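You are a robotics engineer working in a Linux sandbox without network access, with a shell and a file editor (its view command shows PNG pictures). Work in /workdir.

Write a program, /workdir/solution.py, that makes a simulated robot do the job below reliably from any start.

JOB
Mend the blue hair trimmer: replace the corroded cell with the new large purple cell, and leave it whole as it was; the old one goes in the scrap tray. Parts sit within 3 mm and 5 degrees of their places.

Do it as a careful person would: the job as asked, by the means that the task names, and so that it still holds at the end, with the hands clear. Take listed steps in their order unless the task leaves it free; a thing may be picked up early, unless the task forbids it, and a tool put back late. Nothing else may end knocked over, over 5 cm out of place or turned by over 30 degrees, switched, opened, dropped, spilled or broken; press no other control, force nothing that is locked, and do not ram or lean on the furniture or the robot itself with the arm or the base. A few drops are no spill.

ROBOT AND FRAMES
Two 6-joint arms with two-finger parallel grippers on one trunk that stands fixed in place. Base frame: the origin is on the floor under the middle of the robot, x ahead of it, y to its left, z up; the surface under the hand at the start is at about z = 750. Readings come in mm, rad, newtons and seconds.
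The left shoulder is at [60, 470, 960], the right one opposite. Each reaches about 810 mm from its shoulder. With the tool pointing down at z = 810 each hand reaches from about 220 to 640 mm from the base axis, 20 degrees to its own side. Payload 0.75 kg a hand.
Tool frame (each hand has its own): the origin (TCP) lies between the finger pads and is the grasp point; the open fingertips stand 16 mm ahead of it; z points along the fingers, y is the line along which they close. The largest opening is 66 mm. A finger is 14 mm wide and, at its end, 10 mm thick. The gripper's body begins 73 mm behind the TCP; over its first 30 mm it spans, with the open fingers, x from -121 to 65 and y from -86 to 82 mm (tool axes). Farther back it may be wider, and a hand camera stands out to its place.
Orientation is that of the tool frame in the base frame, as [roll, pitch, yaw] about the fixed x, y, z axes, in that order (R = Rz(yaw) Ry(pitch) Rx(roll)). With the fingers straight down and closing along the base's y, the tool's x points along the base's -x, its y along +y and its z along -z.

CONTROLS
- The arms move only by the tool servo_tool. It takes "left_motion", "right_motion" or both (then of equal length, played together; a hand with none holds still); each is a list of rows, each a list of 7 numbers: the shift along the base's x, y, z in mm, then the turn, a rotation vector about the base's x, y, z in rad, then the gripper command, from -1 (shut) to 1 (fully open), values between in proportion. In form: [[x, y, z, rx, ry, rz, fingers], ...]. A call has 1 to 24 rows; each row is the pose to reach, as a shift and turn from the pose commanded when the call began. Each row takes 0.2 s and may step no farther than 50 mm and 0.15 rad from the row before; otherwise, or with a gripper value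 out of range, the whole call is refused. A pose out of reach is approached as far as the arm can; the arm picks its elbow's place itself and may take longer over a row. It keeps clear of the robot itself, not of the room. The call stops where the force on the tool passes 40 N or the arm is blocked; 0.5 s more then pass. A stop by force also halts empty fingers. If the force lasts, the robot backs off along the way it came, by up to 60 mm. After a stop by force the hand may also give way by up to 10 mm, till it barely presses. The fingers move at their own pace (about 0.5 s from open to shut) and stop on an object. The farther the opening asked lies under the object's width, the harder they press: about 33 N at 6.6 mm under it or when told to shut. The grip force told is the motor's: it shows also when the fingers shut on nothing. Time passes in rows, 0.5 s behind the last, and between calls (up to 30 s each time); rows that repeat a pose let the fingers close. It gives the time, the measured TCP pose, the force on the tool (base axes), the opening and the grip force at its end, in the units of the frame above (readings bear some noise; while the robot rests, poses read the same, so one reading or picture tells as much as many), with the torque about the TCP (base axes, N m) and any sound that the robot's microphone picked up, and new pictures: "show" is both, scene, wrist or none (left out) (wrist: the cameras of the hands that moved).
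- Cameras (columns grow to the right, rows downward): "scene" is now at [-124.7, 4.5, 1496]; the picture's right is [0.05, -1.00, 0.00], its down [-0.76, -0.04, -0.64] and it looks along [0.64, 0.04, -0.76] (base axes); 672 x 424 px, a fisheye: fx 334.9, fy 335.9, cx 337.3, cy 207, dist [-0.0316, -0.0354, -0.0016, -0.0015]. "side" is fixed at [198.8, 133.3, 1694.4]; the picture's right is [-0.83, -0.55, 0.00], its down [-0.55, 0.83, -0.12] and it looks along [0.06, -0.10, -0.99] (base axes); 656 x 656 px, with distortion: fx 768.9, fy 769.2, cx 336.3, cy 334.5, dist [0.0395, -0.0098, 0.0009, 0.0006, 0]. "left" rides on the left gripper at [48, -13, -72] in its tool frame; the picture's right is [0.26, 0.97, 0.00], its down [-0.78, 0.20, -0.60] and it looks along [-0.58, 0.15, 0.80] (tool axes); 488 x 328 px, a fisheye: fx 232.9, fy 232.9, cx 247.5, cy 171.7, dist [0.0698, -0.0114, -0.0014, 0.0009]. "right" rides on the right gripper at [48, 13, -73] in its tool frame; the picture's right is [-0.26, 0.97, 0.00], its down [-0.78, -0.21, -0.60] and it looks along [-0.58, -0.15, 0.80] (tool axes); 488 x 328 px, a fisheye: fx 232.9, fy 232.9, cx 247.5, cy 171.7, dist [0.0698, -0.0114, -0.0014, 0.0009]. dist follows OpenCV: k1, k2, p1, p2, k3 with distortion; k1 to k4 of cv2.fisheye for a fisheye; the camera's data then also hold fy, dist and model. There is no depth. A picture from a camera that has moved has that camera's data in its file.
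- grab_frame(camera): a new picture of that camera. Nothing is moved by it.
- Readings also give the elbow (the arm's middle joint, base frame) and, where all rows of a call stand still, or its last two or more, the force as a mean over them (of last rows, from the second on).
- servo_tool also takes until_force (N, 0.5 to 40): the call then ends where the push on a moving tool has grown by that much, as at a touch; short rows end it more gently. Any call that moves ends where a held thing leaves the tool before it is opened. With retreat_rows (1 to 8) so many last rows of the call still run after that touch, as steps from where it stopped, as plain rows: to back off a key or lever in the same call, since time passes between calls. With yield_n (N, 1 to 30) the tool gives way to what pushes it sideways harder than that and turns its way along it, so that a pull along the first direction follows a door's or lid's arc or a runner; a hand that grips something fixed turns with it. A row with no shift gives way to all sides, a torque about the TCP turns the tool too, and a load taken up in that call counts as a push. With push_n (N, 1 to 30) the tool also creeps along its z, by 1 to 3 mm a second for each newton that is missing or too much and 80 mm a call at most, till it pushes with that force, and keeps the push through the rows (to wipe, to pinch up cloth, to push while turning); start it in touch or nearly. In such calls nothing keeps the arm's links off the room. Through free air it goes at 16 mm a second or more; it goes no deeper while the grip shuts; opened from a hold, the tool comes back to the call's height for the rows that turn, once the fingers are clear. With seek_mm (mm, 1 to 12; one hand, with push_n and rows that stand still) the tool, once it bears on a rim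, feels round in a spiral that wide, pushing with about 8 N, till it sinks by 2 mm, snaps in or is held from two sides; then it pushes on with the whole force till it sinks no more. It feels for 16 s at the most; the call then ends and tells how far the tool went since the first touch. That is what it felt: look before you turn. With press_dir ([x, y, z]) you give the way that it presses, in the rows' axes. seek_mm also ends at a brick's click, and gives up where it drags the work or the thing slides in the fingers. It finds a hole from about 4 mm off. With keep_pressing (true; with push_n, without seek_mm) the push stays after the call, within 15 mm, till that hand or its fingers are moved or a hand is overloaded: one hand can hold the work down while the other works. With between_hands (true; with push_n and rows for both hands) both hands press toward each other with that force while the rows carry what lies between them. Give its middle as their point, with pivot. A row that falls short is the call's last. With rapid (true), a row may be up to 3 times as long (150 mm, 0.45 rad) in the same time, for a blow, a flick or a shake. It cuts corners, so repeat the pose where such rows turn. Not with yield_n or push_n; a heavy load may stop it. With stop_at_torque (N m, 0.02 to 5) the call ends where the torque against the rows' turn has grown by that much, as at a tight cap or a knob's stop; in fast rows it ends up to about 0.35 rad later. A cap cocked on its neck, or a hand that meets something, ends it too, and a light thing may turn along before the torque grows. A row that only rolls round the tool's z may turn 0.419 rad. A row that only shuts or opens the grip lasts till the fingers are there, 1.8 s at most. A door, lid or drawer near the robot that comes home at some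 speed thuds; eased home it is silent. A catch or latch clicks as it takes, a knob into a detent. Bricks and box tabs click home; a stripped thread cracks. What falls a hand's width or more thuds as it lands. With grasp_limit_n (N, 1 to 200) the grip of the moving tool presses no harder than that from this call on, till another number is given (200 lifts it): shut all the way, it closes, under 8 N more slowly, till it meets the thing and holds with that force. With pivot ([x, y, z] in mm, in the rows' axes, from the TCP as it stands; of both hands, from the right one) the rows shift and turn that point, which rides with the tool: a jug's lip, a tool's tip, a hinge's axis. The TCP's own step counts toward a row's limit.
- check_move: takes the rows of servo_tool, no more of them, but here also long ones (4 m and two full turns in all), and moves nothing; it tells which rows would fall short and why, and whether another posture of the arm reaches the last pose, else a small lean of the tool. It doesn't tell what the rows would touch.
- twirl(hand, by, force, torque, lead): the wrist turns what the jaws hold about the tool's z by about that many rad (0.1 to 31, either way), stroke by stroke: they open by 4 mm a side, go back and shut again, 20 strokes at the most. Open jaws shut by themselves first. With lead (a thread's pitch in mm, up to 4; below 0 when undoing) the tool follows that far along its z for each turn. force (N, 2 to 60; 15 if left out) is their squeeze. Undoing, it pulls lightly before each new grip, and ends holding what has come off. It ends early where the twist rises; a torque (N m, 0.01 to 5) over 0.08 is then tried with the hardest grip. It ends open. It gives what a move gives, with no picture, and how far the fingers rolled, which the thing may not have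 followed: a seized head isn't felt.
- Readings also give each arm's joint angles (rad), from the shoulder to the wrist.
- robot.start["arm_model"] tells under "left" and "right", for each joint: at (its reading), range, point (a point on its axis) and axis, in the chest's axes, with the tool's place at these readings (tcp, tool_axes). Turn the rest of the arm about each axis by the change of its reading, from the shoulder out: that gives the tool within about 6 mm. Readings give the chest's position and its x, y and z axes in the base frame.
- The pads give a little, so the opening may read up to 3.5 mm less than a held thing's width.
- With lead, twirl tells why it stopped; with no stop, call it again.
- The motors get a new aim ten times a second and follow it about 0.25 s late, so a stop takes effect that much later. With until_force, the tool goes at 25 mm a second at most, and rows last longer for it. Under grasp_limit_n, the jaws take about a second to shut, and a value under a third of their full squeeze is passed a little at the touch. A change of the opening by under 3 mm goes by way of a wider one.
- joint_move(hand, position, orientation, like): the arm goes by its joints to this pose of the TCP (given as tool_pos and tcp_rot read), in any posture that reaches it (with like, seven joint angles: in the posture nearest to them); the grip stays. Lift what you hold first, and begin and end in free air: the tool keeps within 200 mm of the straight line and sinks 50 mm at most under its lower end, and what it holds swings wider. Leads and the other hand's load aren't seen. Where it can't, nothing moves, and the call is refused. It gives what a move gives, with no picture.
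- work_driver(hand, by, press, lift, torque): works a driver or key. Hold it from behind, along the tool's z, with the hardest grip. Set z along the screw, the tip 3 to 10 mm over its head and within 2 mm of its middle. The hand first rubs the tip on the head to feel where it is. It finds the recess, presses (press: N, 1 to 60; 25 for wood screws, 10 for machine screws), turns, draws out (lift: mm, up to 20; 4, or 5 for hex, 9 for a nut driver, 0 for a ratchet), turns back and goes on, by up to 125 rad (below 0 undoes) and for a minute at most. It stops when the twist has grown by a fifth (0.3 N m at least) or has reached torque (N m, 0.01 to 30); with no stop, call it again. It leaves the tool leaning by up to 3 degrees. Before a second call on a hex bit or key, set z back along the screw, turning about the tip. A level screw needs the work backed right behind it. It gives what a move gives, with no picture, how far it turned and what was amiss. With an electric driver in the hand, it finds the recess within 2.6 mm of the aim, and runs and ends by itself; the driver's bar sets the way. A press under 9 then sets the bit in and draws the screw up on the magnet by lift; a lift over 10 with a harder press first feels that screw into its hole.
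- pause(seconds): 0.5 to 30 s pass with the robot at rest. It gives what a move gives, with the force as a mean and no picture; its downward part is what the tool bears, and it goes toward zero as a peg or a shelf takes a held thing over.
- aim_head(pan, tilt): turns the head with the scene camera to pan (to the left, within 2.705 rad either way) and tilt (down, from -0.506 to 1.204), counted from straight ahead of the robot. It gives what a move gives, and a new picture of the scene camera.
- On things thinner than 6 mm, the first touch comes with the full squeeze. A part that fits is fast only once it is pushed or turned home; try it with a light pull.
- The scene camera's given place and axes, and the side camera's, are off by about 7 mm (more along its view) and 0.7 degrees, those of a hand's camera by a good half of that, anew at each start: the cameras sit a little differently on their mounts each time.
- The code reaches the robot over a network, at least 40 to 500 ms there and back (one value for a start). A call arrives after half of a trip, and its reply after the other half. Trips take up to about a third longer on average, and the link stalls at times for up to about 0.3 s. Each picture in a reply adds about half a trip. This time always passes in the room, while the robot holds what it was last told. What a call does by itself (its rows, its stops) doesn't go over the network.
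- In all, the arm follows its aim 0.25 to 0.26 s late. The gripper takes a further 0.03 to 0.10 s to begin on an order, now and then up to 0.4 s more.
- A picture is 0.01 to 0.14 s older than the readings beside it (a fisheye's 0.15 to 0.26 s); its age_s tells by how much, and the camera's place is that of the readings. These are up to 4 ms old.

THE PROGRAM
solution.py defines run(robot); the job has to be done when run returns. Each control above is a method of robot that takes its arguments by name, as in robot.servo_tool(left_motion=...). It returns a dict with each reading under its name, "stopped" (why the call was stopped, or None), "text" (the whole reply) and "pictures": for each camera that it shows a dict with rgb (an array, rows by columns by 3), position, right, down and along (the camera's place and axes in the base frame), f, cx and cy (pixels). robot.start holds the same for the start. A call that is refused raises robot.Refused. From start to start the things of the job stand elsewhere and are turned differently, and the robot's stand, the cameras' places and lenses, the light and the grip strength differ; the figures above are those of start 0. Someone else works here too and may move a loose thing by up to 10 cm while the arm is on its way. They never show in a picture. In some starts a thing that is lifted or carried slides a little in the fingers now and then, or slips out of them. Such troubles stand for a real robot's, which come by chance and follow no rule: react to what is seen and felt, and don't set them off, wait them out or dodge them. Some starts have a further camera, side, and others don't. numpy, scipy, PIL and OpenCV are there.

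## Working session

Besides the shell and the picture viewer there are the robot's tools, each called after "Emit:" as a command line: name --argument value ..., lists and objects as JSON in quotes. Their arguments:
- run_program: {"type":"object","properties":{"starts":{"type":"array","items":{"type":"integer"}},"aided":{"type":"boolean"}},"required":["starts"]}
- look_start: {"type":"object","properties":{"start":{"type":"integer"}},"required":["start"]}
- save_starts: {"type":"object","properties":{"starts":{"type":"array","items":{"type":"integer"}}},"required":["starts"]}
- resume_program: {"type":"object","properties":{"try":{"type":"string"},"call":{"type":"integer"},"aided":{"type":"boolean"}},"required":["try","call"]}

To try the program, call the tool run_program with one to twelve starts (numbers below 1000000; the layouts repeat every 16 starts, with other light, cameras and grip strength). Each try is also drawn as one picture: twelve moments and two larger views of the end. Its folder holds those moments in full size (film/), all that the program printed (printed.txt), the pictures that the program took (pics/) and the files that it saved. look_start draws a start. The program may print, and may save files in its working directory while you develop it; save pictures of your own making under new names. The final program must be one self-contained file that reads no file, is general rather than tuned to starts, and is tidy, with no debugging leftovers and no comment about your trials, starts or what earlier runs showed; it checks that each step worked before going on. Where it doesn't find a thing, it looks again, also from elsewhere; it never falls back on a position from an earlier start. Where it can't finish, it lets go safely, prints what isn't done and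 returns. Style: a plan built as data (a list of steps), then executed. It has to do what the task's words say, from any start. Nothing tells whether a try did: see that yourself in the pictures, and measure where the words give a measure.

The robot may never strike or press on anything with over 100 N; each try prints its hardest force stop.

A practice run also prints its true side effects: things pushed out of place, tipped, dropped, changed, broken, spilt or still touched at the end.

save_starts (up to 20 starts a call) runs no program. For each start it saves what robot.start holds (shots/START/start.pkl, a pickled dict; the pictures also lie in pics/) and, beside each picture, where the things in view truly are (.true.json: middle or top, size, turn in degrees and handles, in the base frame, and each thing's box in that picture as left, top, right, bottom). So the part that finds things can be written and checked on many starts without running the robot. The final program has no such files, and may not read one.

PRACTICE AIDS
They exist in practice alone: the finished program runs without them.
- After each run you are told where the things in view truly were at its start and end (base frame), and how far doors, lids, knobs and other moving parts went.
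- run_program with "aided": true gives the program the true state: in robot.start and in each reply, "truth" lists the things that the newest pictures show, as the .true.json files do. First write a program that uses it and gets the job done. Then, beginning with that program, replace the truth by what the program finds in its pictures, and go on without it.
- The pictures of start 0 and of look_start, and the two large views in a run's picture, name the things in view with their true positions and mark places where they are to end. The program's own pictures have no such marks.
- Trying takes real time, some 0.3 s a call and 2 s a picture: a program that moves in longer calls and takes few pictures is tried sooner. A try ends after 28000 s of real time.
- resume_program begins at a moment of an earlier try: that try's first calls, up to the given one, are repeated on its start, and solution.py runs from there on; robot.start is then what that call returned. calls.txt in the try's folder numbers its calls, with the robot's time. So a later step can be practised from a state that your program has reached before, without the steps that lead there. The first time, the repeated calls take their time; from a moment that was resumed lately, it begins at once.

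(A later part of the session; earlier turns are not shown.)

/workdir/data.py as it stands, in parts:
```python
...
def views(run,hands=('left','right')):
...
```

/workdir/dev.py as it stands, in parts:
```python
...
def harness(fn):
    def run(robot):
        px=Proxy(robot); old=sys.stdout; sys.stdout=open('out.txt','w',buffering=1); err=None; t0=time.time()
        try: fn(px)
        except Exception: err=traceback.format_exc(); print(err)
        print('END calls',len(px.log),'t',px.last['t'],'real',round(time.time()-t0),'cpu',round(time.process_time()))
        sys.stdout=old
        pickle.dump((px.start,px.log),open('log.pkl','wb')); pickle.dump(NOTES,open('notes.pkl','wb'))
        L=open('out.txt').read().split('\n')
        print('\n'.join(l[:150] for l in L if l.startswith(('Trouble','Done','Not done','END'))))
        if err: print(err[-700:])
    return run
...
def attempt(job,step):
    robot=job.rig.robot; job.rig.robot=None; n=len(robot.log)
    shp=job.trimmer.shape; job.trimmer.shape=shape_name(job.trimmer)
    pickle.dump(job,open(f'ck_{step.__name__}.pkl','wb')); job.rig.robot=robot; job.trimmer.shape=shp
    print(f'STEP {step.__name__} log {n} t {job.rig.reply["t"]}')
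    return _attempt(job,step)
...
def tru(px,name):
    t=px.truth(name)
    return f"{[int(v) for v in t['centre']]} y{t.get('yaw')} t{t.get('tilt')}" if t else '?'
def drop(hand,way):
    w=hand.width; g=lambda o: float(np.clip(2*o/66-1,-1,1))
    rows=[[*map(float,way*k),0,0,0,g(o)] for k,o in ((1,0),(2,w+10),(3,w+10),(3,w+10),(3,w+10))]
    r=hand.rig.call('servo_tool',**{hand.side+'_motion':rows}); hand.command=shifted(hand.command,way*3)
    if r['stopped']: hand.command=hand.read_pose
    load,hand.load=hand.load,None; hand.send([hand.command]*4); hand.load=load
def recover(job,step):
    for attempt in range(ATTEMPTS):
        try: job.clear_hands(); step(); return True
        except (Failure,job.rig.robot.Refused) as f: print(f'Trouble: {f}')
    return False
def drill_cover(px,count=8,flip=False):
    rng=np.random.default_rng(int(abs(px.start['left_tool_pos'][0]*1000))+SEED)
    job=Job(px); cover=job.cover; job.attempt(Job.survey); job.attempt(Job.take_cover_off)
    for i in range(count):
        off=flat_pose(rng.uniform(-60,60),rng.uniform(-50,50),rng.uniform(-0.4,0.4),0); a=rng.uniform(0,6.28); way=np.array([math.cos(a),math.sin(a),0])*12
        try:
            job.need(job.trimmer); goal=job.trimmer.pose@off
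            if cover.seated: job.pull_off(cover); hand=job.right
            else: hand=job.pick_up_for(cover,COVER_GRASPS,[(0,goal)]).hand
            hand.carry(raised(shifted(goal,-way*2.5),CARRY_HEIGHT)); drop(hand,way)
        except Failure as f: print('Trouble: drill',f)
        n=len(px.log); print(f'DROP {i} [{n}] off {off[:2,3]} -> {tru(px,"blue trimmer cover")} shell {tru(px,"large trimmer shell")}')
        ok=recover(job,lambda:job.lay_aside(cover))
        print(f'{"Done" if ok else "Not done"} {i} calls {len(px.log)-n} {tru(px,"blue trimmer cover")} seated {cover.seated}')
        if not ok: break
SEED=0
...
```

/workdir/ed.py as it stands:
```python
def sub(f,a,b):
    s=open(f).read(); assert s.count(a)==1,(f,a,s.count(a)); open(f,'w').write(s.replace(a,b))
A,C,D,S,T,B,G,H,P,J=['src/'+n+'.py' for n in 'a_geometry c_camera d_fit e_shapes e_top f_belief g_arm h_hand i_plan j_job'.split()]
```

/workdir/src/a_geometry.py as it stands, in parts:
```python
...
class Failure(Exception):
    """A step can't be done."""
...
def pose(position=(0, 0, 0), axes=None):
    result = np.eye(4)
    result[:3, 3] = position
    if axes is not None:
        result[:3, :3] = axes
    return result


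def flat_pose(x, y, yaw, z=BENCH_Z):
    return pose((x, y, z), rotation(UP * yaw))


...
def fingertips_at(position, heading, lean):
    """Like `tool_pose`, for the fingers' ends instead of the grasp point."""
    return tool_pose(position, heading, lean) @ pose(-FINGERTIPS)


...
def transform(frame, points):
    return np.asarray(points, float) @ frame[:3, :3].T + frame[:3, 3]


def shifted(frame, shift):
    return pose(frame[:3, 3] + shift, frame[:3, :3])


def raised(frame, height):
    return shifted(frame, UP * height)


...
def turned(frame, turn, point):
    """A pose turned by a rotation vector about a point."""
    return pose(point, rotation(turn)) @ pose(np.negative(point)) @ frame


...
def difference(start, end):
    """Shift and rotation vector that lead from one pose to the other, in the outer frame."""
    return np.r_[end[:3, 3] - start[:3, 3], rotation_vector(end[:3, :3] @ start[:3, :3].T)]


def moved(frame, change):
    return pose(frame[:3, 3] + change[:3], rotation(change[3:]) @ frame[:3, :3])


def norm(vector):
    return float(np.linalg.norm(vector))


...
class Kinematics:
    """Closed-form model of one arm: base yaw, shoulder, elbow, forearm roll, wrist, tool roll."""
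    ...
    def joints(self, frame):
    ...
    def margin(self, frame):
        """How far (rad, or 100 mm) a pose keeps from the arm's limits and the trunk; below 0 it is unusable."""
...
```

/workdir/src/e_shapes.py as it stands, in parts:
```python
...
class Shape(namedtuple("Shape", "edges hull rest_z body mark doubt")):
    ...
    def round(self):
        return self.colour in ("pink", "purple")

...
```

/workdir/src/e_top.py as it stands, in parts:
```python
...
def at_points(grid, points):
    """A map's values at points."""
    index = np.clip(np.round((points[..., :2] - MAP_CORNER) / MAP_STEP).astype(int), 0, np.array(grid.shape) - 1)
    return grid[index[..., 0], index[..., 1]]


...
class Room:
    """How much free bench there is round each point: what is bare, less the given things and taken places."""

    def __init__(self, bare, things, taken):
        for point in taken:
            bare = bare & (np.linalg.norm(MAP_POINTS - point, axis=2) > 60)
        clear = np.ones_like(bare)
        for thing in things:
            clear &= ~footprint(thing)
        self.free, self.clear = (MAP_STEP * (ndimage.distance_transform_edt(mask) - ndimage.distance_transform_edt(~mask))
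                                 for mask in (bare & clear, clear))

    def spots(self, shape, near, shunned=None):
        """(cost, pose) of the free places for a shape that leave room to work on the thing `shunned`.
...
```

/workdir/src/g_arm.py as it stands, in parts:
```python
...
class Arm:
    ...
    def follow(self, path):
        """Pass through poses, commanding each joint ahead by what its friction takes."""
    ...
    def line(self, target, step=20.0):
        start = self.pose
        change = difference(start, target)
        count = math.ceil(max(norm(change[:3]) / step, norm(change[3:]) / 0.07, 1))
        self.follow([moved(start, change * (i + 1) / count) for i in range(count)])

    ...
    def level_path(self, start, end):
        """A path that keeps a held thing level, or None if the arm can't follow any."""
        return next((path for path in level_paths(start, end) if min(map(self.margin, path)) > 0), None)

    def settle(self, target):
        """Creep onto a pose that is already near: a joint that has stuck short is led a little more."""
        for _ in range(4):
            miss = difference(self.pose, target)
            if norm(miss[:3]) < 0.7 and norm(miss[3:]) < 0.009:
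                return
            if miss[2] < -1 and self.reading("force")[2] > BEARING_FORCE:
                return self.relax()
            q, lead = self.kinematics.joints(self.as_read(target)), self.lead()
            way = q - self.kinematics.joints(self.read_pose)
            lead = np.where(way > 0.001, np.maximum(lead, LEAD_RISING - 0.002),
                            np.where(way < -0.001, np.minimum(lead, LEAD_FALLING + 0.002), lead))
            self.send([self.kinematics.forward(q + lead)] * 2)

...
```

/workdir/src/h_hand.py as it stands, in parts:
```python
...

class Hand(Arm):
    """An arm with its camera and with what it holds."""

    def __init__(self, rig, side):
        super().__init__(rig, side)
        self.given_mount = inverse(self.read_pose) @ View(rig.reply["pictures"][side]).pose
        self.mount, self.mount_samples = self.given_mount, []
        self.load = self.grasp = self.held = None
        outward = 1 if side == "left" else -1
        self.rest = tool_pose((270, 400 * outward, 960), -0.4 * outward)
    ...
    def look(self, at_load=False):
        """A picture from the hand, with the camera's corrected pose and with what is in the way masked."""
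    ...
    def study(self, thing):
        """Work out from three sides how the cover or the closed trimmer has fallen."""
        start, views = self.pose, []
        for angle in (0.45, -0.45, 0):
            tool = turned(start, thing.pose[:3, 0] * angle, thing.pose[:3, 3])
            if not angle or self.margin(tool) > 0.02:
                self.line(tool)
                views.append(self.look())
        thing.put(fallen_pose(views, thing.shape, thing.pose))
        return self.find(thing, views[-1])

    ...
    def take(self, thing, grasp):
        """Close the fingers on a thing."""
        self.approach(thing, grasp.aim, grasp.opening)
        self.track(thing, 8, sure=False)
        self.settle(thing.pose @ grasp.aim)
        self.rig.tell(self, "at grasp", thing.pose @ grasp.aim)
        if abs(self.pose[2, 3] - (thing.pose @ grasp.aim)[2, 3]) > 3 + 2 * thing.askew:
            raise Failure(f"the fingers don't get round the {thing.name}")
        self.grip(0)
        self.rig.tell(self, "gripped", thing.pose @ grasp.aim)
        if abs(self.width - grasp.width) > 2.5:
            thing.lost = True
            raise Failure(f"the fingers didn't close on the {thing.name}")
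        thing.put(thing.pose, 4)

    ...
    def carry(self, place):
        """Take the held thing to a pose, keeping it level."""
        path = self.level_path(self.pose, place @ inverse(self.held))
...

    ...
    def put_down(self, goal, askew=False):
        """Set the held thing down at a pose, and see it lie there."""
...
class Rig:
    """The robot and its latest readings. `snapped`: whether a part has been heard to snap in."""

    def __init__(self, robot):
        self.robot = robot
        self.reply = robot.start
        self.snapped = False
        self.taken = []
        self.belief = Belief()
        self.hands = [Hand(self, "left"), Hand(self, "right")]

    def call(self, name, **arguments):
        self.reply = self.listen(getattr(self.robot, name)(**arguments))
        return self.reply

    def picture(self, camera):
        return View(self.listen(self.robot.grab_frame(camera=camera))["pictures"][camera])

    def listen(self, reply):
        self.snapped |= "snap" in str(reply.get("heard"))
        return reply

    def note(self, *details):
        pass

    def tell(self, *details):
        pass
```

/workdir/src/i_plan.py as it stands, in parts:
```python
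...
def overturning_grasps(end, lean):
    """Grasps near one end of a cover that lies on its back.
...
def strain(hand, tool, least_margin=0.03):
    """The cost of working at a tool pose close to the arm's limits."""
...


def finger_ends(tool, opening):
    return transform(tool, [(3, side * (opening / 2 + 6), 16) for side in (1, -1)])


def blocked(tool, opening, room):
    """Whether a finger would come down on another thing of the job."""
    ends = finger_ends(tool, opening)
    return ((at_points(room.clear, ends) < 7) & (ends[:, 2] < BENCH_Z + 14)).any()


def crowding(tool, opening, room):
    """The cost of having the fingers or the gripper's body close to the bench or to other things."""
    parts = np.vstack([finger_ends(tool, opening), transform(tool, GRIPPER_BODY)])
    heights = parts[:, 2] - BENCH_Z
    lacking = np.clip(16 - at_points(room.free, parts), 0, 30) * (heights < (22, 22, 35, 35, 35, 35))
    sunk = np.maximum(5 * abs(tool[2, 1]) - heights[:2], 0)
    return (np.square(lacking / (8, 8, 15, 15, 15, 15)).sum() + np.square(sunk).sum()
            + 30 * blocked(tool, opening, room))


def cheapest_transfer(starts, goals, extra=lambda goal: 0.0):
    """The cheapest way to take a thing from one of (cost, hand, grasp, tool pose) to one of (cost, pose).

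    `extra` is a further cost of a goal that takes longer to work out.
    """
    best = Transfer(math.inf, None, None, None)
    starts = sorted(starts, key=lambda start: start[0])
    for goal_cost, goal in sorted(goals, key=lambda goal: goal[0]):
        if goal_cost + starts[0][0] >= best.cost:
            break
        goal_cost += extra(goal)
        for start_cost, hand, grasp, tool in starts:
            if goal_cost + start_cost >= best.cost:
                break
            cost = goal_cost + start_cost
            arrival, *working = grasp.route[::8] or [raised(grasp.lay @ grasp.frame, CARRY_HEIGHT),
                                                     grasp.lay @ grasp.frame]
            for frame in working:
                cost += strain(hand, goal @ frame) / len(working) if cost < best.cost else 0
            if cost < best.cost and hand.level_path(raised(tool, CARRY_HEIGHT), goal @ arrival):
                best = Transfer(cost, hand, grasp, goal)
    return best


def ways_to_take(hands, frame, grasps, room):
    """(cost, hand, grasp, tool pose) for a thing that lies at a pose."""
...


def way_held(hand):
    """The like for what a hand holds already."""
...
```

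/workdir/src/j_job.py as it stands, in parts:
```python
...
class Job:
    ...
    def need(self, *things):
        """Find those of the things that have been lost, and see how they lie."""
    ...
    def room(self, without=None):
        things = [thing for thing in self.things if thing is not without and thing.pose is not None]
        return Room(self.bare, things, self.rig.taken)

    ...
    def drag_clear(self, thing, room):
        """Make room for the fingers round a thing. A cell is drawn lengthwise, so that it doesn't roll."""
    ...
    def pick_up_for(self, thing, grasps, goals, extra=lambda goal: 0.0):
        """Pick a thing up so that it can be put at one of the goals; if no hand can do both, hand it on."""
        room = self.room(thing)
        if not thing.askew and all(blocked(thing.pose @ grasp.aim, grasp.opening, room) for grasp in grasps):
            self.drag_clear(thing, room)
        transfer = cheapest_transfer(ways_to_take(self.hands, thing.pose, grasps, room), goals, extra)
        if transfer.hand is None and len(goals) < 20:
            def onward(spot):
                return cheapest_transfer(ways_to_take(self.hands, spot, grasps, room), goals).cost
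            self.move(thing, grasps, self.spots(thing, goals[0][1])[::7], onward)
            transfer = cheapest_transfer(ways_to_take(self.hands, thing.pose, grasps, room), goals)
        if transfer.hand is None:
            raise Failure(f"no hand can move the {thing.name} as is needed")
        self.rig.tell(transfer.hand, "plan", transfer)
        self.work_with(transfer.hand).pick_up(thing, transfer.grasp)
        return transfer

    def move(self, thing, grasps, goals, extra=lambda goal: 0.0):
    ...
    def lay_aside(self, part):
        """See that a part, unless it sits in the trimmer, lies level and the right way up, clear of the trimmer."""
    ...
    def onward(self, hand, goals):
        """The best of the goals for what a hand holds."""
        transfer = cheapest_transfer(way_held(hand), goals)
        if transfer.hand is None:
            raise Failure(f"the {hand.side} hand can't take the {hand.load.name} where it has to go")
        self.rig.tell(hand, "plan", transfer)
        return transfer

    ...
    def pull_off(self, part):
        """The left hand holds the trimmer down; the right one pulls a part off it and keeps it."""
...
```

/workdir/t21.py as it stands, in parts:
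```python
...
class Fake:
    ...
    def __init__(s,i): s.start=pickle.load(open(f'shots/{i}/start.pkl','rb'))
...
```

```bash
cd /workdir && cat tr.py | head -30; python tr.py 032_start1 380 389 cover l;  python tr.py 032_start1 412 420 cover l; ls runs/032_start1/film runs/032_start1/pics | head -30; grep -n "COVER\b\|RIM_Z\|def cover\|BODY_" src/e_shapes.py
```

```text
import pickle,sys
d=sys.argv[1]; a,b=int(sys.argv[2]),int(sys.argv[3]); keys=sys.argv[4].split(',')
s,log=pickle.load(open(f'runs/{d}/log.pkl','rb')); last=None
for i in range(a,min(b,len(log))+1):
    r=log[i-1][2]; T=[t for t in r.get('truth') or [] if 'centre' in t and any(k in t['name'] for k in keys)]
    T.sort(key=lambda t:t['name'])
    x=' | '.join(f"{t['name'].split()[-1]} {[int(v) for v in t['centre']]} {t.get('yaw')} t{t.get('tilt')} {[int(v) for v in t['foot_top_z']]}" for t in T)
    if x!=last or len(sys.argv)>5:
        ex=' '.join(f"{h[0]}:{[round(v) for v in r[h+'_tool_pos']]} F{[round(v) for v in r[h+'_force']]} w{r[h+'_width']}" for h in ('left','right') if len(sys.argv)>5 and h[0] in sys.argv[5] and h+'_force' in r)
        print(i,x,ex,r.get('heard') or '')
    last=x
380 cover [536, 34, 797] -96.0 t179 [786, 807] l:[537, 95, 803] F[5, -3, -4] w44.2 
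381 cover [536, 34, 797] -96.0 t179 [786, 807]  
382 cover [593, 185, 857] 13.0 t179 [847, 868] l:[527, 159, 872] F[-4, 3, 0] w44.2 
383 cover [541, 263, 898] 75.0 t177 [885, 910] l:[522, 193, 911] F[-8, 6, -1] w44.2 
384 cover [542, 193, 889] -101.0 t67 [814, 963] l:[541, 223, 934] F[0, 0, 3] w44.2 
385 cover [543, 193, 888] -100.0 t67 [814, 963] l:[541, 223, 934] F[7, -1, -3] w44.2 
386 cover [531, 266, 895] 69.0 t165 [865, 925] l:[510, 204, 925] F[-6, 5, 0] w44.2 
387 cover [527, 270, 909] 71.0 t178 [897, 921] l:[506, 201, 922] F[-5, 6, 0] w44.2 
388 cover [521, 194, 886] -98.0 t67 [810, 961] l:[520, 225, 932] F[-2, 0, 1] w44.2 
389 cover [521, 194, 886] -97.0 t67 [810, 962] l:[520, 224, 932] F[2, -1, -2] w44.2 
412 cover [534, 196, 887] -94.0 t66 [812, 962] l:[529, 228, 932] F[-2, -1, 3] w44.1 
413 cover [534, 196, 887] -94.0 t66 [812, 962] l:[529, 227, 932] F[3, -1, -3] w44.1 
414 cover [518, 273, 900] 77.0 t172 [880, 921] l:[503, 206, 923] F[-5, 5, 0] w44.1 
415 cover [516, 273, 908] 78.0 t178 [896, 919] l:[501, 203, 921] F[-6, 6, -1] w44.1 
416 cover [511, 192, 839] -90.0 t67 [763, 915] l:[503, 223, 885] F[-4, 1, 1] w44.2 
417 cover [515, 246, 767] -100.0 t8 [746, 787] l:[522, 302, 786] F[-7, 4, 18] w44.0 
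418 cover [515, 246, 767] -100.0 t8 [746, 787] l:[522, 302, 786] F[-8, 4, 17] w44.0 
419 cover [512, 246, 767] -102.0 t9 [746, 788] l:[521, 302, 787] F[4, -1, -2] w44.0 
420 cover [513, 247, 760] -104.0 t0 [750, 769] l:[516, 302, 788] F[-10, 1, -1] w54.0 
runs/032_start1/film:
00_0s.png
01_29s.png
02_79s.png
03_116s.png
04_167s.png
05_281s.png
06_390s.png
07_604s.png
08_707s.png
09_828s.png
10_1024s.png
11_1163s.png

runs/032_start1/pics:
000_left.json
000_left.png
000_right.json
000_right.png
000_scene.json
000_scene.png
000_side.json
000_side.png
003_scene.json
003_scene.png
004_scene.json
004_scene.png
007_left.json
007_left.png
009_left.json
12:BODY_HALF_WIDTH = CubicSpline((-59.5, -30, 0, 30, 60, 90), (21.2, 22.57, 22.36, 22.25, 21.1, 19.2))
13:RIM_Z = 11.5
36:    return np.c_[x, BODY_HALF_WIDTH(x) - 8 + radius * np.r_[np.ones(14), np.sin(corner)]]
86:        line = np.c_[x, side * BODY_HALF_WIDTH(x), np.full(15, RIM_Z)]
93:    body = housing(body_outline, [(RIM_Z, 0)] + rounded(23, 27))
99:    body = housing(body_outline, rounded(5, 0) + [(RIM_Z, -0.2)])
104:    side = np.c_[body_outline(1.8), np.full(21, RIM_Z)]
132:CLOSED, LOADED, EMPTY, COVER = closed_trimmer(), open_trimmer(True), open_trimmer(False), loose_cover()
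```

View /workdir/runs/032_start1/film/08_707s.png

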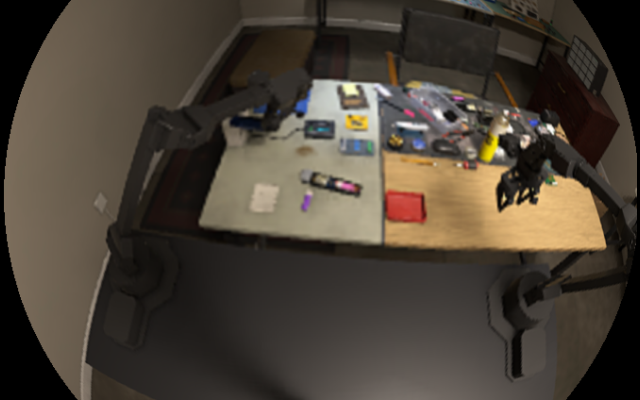

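```bash
cd /workdir && cat > t40.py <<'EOF'
from dev import *
np.set_printoptions(precision=4,suppress=True,linewidth=200)
import glob
P=lambda r,s: pose(r[s+'_tool_pos'],Rotation.from_euler('xyz',r[s+'_tcp_rot']).as_matrix())
rows=[]
for d in sorted(glob.glob('runs/02[6-9]_*')+glob.glob('runs/03[02]_*')):
    if not os.path.exists(d+'/log.pkl'): continue
    start,log=pickle.load(open(d+'/log.pkl','rb'))
    if 'arm_model' not in start: continue
    K={s:Kinematics(start,s) for s in ('left','right')}
    c={s:P(start,s) for s in K}; last={s:P(start,s) for s in K}
    for i,(name,k,r) in enumerate(log):
        if name not in('servo_tool','joint_move'): continue
        for s in c:
            act=False
            if name=='servo_tool' and s+'_motion' in k:
                m=k[s+'_motion']; c[s]=moved(c[s],np.array(m[-1][:6])); act=True; n=len(m); settle=n==2 and m[0]==m[1]
            if name=='joint_move' and k['hand']==s: c[s]=pose(k['position'],Rotation.from_euler('xyz',k['orientation']).as_matrix())
            if r.get('stopped') or 'out of reach' in r['text']: c[s]=P(r,s); act=False
            if act:
                try:
                    q0,q1,qc=K[s].joints(last[s]),K[s].joints(P(r,s)),K[s].joints(c[s])
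                    rows.append((d,s,i+1,settle,n,q1-q0,qc-q1,r[s+'_width'],P(r,s)[2,3],m[-1][6]))
                except Failure: pass
            last[s]=P(r,s)
    del log
pickle.dump(rows,open('/tmp/rows.pkl','wb')); print(len(rows))
EOF
python t40.py && cat > t41.py <<'EOF'
from dev import *
np.set_printoptions(precision=4,suppress=True,linewidth=200)
rows=pickle.load(open('/tmp/rows.pkl','rb'))
E={(j,m):[] for j in range(6) for m in 'fixed same opp'.split()}
for i,(d,s,n,settle,nr,dq,lead,w,z,g) in enumerate(rows):
    if not settle or g<-0.9: continue
    for j in range(6):
        if abs(dq[j])<0.002: continue
        up=dq[j]>0; model=lambda u:(LEAD_RISING if u else LEAD_FALLING)[j]
        prev=[r for r in rows[max(0,i-5):i] if r[0]==d and r[1]==s and abs(r[5][j])>=0.002]
        E[j,'fixed'].append(lead[j]-model(up))
        same=[r for r in prev if (r[5][j]>0)==up]; opp=[r for r in prev if (r[5][j]>0)!=up]
        if same: E[j,'same'].append(lead[j]-same[-1][6][j])
        if opp: E[j,'opp'].append(lead[j]-model(up)-(opp[-1][6][j]-model(not up)))
for j in range(6):
    print(j,[(m,len(E[j,m]),np.round(np.percentile(E[j,m],[5,50,95]),4).tolist()) for m in ('fixed','same','opp')])
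for j in range(6):
  for up in (1,-1):
    L=[r[6][j] for r in rows if r[3] and r[9]>-0.9 and r[5][j]*up>0.002]
    print(j,up,len(L),np.percentile(L,[5,25,50,75,95]))
EOF
python t41.py
```

```text
5505
0 [('fixed', 401, [-0.0041, -0.0002, 0.0033]), ('same', 263, [-0.0036, 0.0002, 0.0035]), ('opp', 263, [-0.005, -0.0005, 0.0043])]
1 [('fixed', 772, [-0.007, -0.0004, 0.0064]), ('same', 630, [-0.0068, -0.0009, 0.005]), ('opp', 520, [-0.0277, -0.0007, 0.0093])]
2 [('fixed', 1046, [-0.0084, -0.0003, 0.0098]), ('same', 918, [-0.0097, 0.0008, 0.0104]), ('opp', 967, [-0.0139, 0.0001, 0.014])]
3 [('fixed', 1129, [-0.0114, -0.0013, 0.0084]), ('same', 1001, [-0.0109, -0.0001, 0.0106]), ('opp', 1006, [-0.0141, 0.0006, 0.0134])]
4 [('fixed', 1086, [-0.0089, 0.0013, 0.0095]), ('same', 944, [-0.0085, 0.001, 0.0103]), ('opp', 928, [-0.0115, -0.001, 0.0124])]
5 [('fixed', 1115, [-0.0101, 0.0, 0.01]), ('same', 980, [-0.0139, 0.0, 0.0125]), ('opp', 1036, [-0.0125, -0.0001, 0.0119])]
0 1 168 [-0.0011  0.0008  0.0021  0.0033  0.0049]
0 -1 233 [-0.0056 -0.0035 -0.0023 -0.001   0.0013]
1 1 489 [-0.0106 -0.0077 -0.0057 -0.004  -0.0011]
1 -1 283 [-0.043  -0.0385 -0.0348 -0.0315 -0.0248]
2 1 520 [-0.01   -0.0041 -0.0013  0.0015  0.0087]
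2 -1 526 [-0.0197 -0.015  -0.0123 -0.0096 -0.0029]
3 1 562 [-0.009  -0.0014  0.0016  0.0042  0.0091]
3 -1 567 [-0.0109 -0.0049 -0.0016  0.0013  0.0068]
4 1 478 [-0.0071 -0.002   0.0009  0.0038  0.0083]
4 -1 608 [-0.0125 -0.0048 -0.002   0.0008  0.0056]
5 1 531 [-0.0086 -0.0028  0.0008  0.0041  0.0106]
5 -1 584 [-0.0111 -0.0043 -0.0008  0.0024  0.0091]
```

```bash
cd /workdir && cat > /tmp/e.py <<'EOF'
from ed import *
sub(G,"""        for _ in range(4):
            miss = difference(self.pose, target)
            if norm(miss[:3]) < 0.7 and norm(miss[3:]) < 0.009:
""","""        for tolerance in (0.7, 0.8, 1.0, 1.3, 1.6, 2.0, 2.4):
            miss = difference(self.pose, target)
            if norm(miss[:3]) < tolerance and norm(miss[3:]) < 0.012 * tolerance:
""")
sub(H,"""        start, views = self.pose, []
        for angle in (0.45, -0.45, 0):
            tool = turned(start, thing.pose[:3, 0] * angle, thing.pose[:3, 3])
            if not angle or self.margin(tool) > 0.02:
                self.line(tool)
                views.append(self.look())
""","""        start, views = self.pose, [self.look()]
        for angle in (0.45, -0.45):
            path = self.level_path(self.pose, turned(start, thing.pose[:3, 0] * angle, thing.pose[:3, 3]))
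            if path:
                self.follow(path)
                views.append(self.look())
""")
sub(H,"""        if abs(self.pose[2, 3] - (thing.pose @ grasp.aim)[2, 3]) > 3 + 2 * thing.askew:
            raise Failure(f"the fingers don't get round the {thing.name}")
""","""        target = thing.pose @ grasp.aim
        if self.pose[2, 3] - target[2, 3] > 3 + 2 * thing.askew:
            self.rig.snags.append(finger_ends(target, grasp.opening))
            raise Failure(f"the fingers don't get round the {thing.name}")
""")
sub(H,"""        self.taken = []
""","""        self.taken, self.snags = [], []
""")
sub(H,'''"""The robot and its latest readings. `snapped`: whether a part has been heard to snap in."""''',
'''"""The robot, its latest readings, and what it has heard and felt.

    snapped: whether a part has snapped in; taken: places where something was in the way of a held thing;
    snags: places that the ends of the fingers didn't get down to.
    """''')
sub(P,'''def finger_ends(tool, opening):
    return transform(tool, [(3, side * (opening / 2 + 6), 16) for side in (1, -1)])


def blocked(tool, opening, room):
    """Whether a finger would come down on another thing of the job."""
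    ends = finger_ends(tool, opening)
    return ((at_points(room.clear, ends) < 7) & (ends[:, 2] < BENCH_Z + 14)).any()


def crowding(tool, opening, room):
    """The cost of having the fingers or the gripper's body close to the bench or to other things."""
    parts = np.vstack([finger_ends(tool, opening), transform(tool, GRIPPER_BODY)])
    heights = parts[:, 2] - BENCH_Z
    lacking = np.clip(16 - at_points(room.free, parts), 0, 30) * (heights < (22, 22, 35, 35, 35, 35))
    sunk = np.maximum(5 * abs(tool[2, 1]) - heights[:2], 0)
    return (np.square(lacking / (8, 8, 15, 15, 15, 15)).sum() + np.square(sunk).sum()
            + 30 * blocked(tool, opening, room))


def cheapest_transfer(starts, goals, extra=lambda goal: 0.0):
''','''def blocked(tool, opening, room):
    """Whether a finger would come down on another thing of the job, or has been held up there before."""
    ends = finger_ends(tool, opening)
    return (((at_points(room.clear, ends) < 7) & (ends[:, 2] < BENCH_Z + 14)).any()
            or any(norm((ends - snag).mean(0)) < 9 for snag in room.snags))


def overhang(tool, room):
    """The cost of having the gripper's body low over anything but free bench."""
    body = transform(tool, GRIPPER_BODY)
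    lowness = np.clip((BENCH_Z + 85 - body[:, 2]) / 50, 0, 1)
    return lowness @ np.square(np.clip(16 - at_points(room.free, body), 0, 30) / 15)


def crowding(tool, opening, room):
    """The cost of having the fingers or the gripper's body close to the bench or to other things."""
    ends = finger_ends(tool, opening)
    heights = ends[:, 2] - BENCH_Z
    lacking = np.clip(16 - at_points(room.free, ends), 0, 30) * (heights < 22)
    sunk = np.maximum(5 * abs(tool[2, 1]) - heights, 0)
    return (np.square(lacking / 8).sum() + np.square(sunk).sum() + overhang(tool, room)
            + 30 * blocked(tool, opening, room))


def cheapest_transfer(starts, goals, room, extra=lambda goal: 0.0):
''')
sub(P,"""            for frame in working:
                cost += strain(hand, goal @ frame) / len(working) if cost < best.cost else 0
""","""            for frame in working:
                if cost < best.cost:
                    cost += strain(hand, goal @ frame) / len(working) + overhang(goal @ frame, room)
""")
sub(H,'''class Hand(Arm):
''','''def finger_ends(tool, opening):
    return transform(tool, [(3, side * (opening / 2 + 6), 16) for side in (1, -1)])


class Hand(Arm):
''')
sub(T,"""    def __init__(self, bare, things, taken):
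""","""    def __init__(self, bare, things, taken, snags):
        self.snags = snags
""")
sub(J,"Room(self.bare, things, self.rig.taken)","Room(self.bare, things, self.rig.taken, self.rig.snags)")
sub(J,"""        room = self.room(thing)
        if not thing.askew and all(blocked(thing.pose @ grasp.aim, grasp.opening, room) for grasp in grasps):
            self.drag_clear(thing, room)
        transfer = cheapest_transfer(ways_to_take(self.hands, thing.pose, grasps, room), goals, extra)
        if transfer.hand is None and len(goals) < 20:
            def onward(spot):
                return cheapest_transfer(ways_to_take(self.hands, spot, grasps, room), goals).cost
            self.move(thing, grasps, self.spots(thing, goals[0][1])[::7], onward)
            transfer = cheapest_transfer(ways_to_take(self.hands, thing.pose, grasps, room), goals)
""","""        room = self.room(thing)

        def transfer_from(frame, extra=lambda goal: 0.0):
            usable = [grasp for grasp in grasps if thing.askew or not grasp.roll]
            return cheapest_transfer(ways_to_take(self.hands, frame, usable, room), goals, room, extra)

        transfer = transfer_from(thing.pose, extra)
        if transfer.hand and not thing.askew and blocked(thing.pose @ transfer.grasp.aim, transfer.grasp.opening, room):
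            self.drag_clear(thing, room)
            transfer = transfer_from(thing.pose, extra)
        if transfer.hand is None and len(goals) < 20:
            self.move(thing, grasps, self.spots(thing, goals[0][1])[::7], lambda spot: transfer_from(spot).cost)
            transfer = transfer_from(thing.pose)
""")
sub(J,"cheapest_transfer(way_held(hand), goals)","cheapest_transfer(way_held(hand), goals, self.room())")
EOF
PYTHONPATH=/workdir python /tmp/e.py && cat t21.py
```

```text
from dev import *
import json
class Fake:
    Refused=KeyError; log=[]
    def __init__(s,i): s.start=pickle.load(open(f'shots/{i}/start.pkl','rb'))
for i in range(16):
    t0=time.time(); job=Job(Fake(i)); v=View(job.rig.reply['pictures']['scene'])
    for t in (job.trimmer,job.new_cell,job.tray): t.put(sightings(v,t.shape)[0][0])
    job.bare=bare_bench(v)
    for t in (job.trimmer,job.new_cell,job.tray): job.bare|=footprint(t,15)
    home=job.trimmer.pose; out=[]
    def f(p): return '(%.0f,%.0f,%.0f)'%(*p[:2,3],np.degrees(yaw_of(p)))
    def tell(hand,tag,tr): out.append('%s %s>%s c%.0f%s'%(hand.side[0],'',f(tr.goal),tr.cost,' roll' if tr.grasp.roll else ''))
    job.rig.tell=tell
    for h in job.hands:
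        h.park=lambda:None
        def pick(thing,grasp,h=h): h.load=thing
        def put(goal,h=h): h.load.put(goal); h.load=None
        h.pick_up=pick; h.put_down=put
    def mg(T): return ' '.join('/'.join('%.0f'%(100*h.margin(q)) for q in (T@g.frame,raised(T@g.frame,45),backed(T@g.frame,80))) for h,g in [(job.left,NOSE_HOLD),(job.right,COVER_PULL),(job.left,SIDE_HOLD),(job.right,CELL_PULL)])
    pass
    try:
        t1=time.time(); job.bring_within_reach(); out.append('|%.1fs|'%(time.time()-t1)); T=job.trimmer.pose
        room=job.room(); tr=cheapest_transfer([(0,job.right,COVER_PULL,T@COVER_PULL.frame)],job.spots(job.cover,T)); tell(job.right,'',tr); job.cover.put(tr.goal)
        out.append('| cell'); job.pick_up_for(job.new_cell,CELL_GRASPS,[(0,T@CELL_SEAT)]); job.new_cell.pose=None
        out.append('| cover'); job.pick_up_for(job.cover,COVER_GRASPS,[(0,T)]); job.cover.pose=None
    except Failure as e: out.append('FAIL '+str(e))
    print(i,f(home),*out,'%.0fs'%(time.time()-t0))
```

```bash
cd /workdir && sed -i 's/job.spots(job.cover,T)); tell/job.spots(job.cover,T),room); tell/' t21.py && python t21.py
```

```text
0 (429,157,-60) l >(449,-3,-80) c8 |0.4s| r >(389,-203,-80) c3 | cell l >(458,-54,-80) c3 | cover r >(449,-3,-80) c0 2s
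1 (462,74,-90) l >(442,34,-100) c9 |0.4s| r >(322,14,-70) c4 | cell l >(433,-17,-100) c2 | cover r >(442,34,-100) c2 2s
2 (461,40,-10) l >(441,40,-110) c6 |1.4s| r >(561,-140,-100) c6 | cell l >(423,-9,-110) c7 | cover r >(441,40,-110) c1 3s
3 (363,34,-55) l >(323,-6,-95) c10 |0.3s| r >(403,-226,-95) c5 | cell l >(318,-58,-95) c8 | cover r >(323,-6,-95) c0 2s
4 (347,39,-105) |0.0s| r >(407,-101,-95) c6 | cell FAIL no hand can move the new cell as is needed 2s
5 (383,17,-120) l >(303,-3,-90) c11 |0.3s| r >(483,-23,-90) c6 | cell l >(304,-55,-90) c0 | cover r >(303,-3,-90) c1 2s
6 (368,90,-65) l >(308,110,-95) c10 |0.4s| r >(428,-170,-95) c5 | cell l >(303,58,-95) c0 | cover r >(308,110,-95) c1 2s
7 (355,81,-125) l >(335,61,-105) c4 |0.3s| r >(455,21,-95) c5 | cell l >(321,11,-105) c1 | cover l >(335,61,-105) c1 2s
8 (421,-24,-130) r >(401,16,-110) c11 |0.4s| r >(561,-144,-100) c6 | cell l >(383,-34,-110) c2 | cover r >(401,16,-110) c1 2s
9 (384,-50,-170) r >(384,-30,-110) c3 |0.4s| r >(484,-30,-110) c2 | cell r >(366,-79,-110) c5 | cover r >(384,-30,-110) c0 2s
10 (391,-44,-130) r >(351,-4,-100) c7 |0.3s| r >(451,-164,-90) c5 | cell r >(342,-56,-100) c8 | cover r >(351,-4,-100) c0 2s
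11 (490,90,-135) l >(370,90,-95) c19 |1.0s| r >(510,-250,-95) c8 | cell l >(365,37,-95) c1 | cover r >(370,90,-95) c1 2s
12 (393,112,-120) l >(333,72,-100) c8 |0.6s| r >(493,-148,-90) c6 | cell l >(324,21,-100) c3 | cover r >(333,72,-100) c0 2s
13 (384,-21,-85) |0.0s| r >(504,-61,-95) c2 | cell r >(388,-73,-85) c1 | cover r >(384,-21,-85) c0 2s
14 (414,4,-105) |0.0s| r >(494,-36,-105) c6 | cell r >(401,-47,-105) c5 | cover r >(414,4,-105) c4 2s
15 (409,98,-40) l >(369,98,-140) c6 |0.5s| r >(449,-182,90) c7 | cell l >(329,65,-140) c0 | cover r >(369,98,-140) c2 3s
```

```bash
cd /workdir && cat > /tmp/e.py <<'EOF'
from ed import *
sub(J,"if thing.askew or not grasp.roll]","if thing.askew or thing.shape.round or not grasp.roll]")
EOF
PYTHONPATH=/workdir python /tmp/e.py && python t21.py | sed -n '5p'; grep -h "plan" runs/02[5-9]_start4/out.txt runs/030_start4/out.txt runs/0[23]*_start20/out.txt 2>/dev/null | cut -c1-160
```

```text
4 (347,39,-105) |0.0s| r >(407,-101,-95) c6 | cell l >(333,-12,-105) c9 roll | cover r >(347,39,-105) c2 1s
[48] plan r cost 2.7 grasp [-16.4  -0.1  32.1] axis [-4.8  0.1 -8.8] roll 0.0 goal [ 394.5 -247.1  740.3] -102
[107] plan r cost 0.6 grasp [-0.1 -0.5  6.9] axis [-2.2 -0.  -9.7] roll 0.0 goal [ 285. -195.  763.] 90
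[123] plan r cost 3.6 grasp [-1.9  0.  11. ] axis [-2.5  0.  -9.7] roll 0.2 goal [341.5 -37.2 763. ] -103
[164] plan r cost 1.0 grasp [ 8.3  0.  32.4] axis [  0.   0. -10.] roll 0.0 goal [348.7   3.8 750. ] -103
```

```bash
cd /workdir && python - <<'EOF'
s=open('dev.py').read()
a=s.index('def drill_cover'); b=s.index('SEED=0')
s=s[:a]+'''def flips():
    out=[]
    for end in (1,-1):
        for lean in (0.55,-0.7):
            g=overturning_grasps(end,lean)[0]; x=68 if end>0 else -42
            out.append(g._replace(frame=fingertips_at((x,0,16),0 if end*lean>0 else math.pi,lean),route=g.route[:23]))
    return out
def drill_cover(px,count=8,flip=(2,5)):
    rng=np.random.default_rng(int(abs(px.start['left_tool_pos'][0]*1000))+SEED)
    job=Job(px); cover=job.cover; job.attempt(Job.survey); job.attempt(Job.take_cover_off)
    edge=2.5*ndimage.distance_transform_edt(job.bare)
    for i in range(count):
        for _ in range(100):
            off=flat_pose(rng.uniform(-60,60),rng.uniform(-50,50),rng.uniform(-0.4,0.4),0); a=rng.uniform(0,6.28); way=np.array([math.cos(a),math.sin(a),0])*12
            if at_points(edge,(job.trimmer.pose@off)[:3,3]+3*way)>70: break
        try:
            job.need(job.trimmer); goal=job.trimmer.pose@off
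            if i in flip and not cover.seated:
                sp=[(c+(max(70-at_points(edge,p[:3,3]),0)),p) for c,p in job.spots(cover,cover.pose)[::3]]
                tr=job.pick_up_for(cover,flips(),sp); tr.hand.put_down(tr.goal)
            else:
                if cover.seated: job.pull_off(cover); hand=job.right
                else: hand=job.pick_up_for(cover,COVER_GRASPS,[(0,goal)]).hand
                hand.carry(raised(shifted(goal,-way*2.5),CARRY_HEIGHT)); drop(hand,way)
        except Failure as f: print('Trouble: drill',f)
        n=len(px.log); print(f'DROP {i} [{n}] off {off[:2,3]} -> {tru(px,"blue trimmer cover")} shell {tru(px,"large trimmer shell")}')
        ok=recover(job,lambda:job.lay_aside(cover))
        print(f'{"Done" if ok else "Not done"} {i} calls {len(px.log)-n} {tru(px,"blue trimmer cover")} seated {cover.seated}')
        if not ok: break
'''+s[b:]
s=s.replace("""print('\\n'.join(l[:150] for l in L if l.startswith(('Trouble','Done','Not done','END'))))""","""print('\\n'.join(f'{k}'+(f' x{n}' if n>1 else '') for k,g in itertools.groupby(l[:110] for l in L if l.startswith(('Trouble','Done','Not done','END'))) for n in [len(list(g))]))""")
open('dev.py','w').write(s)
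EOF
python -c "import dev"
```

```text
(no output)
```

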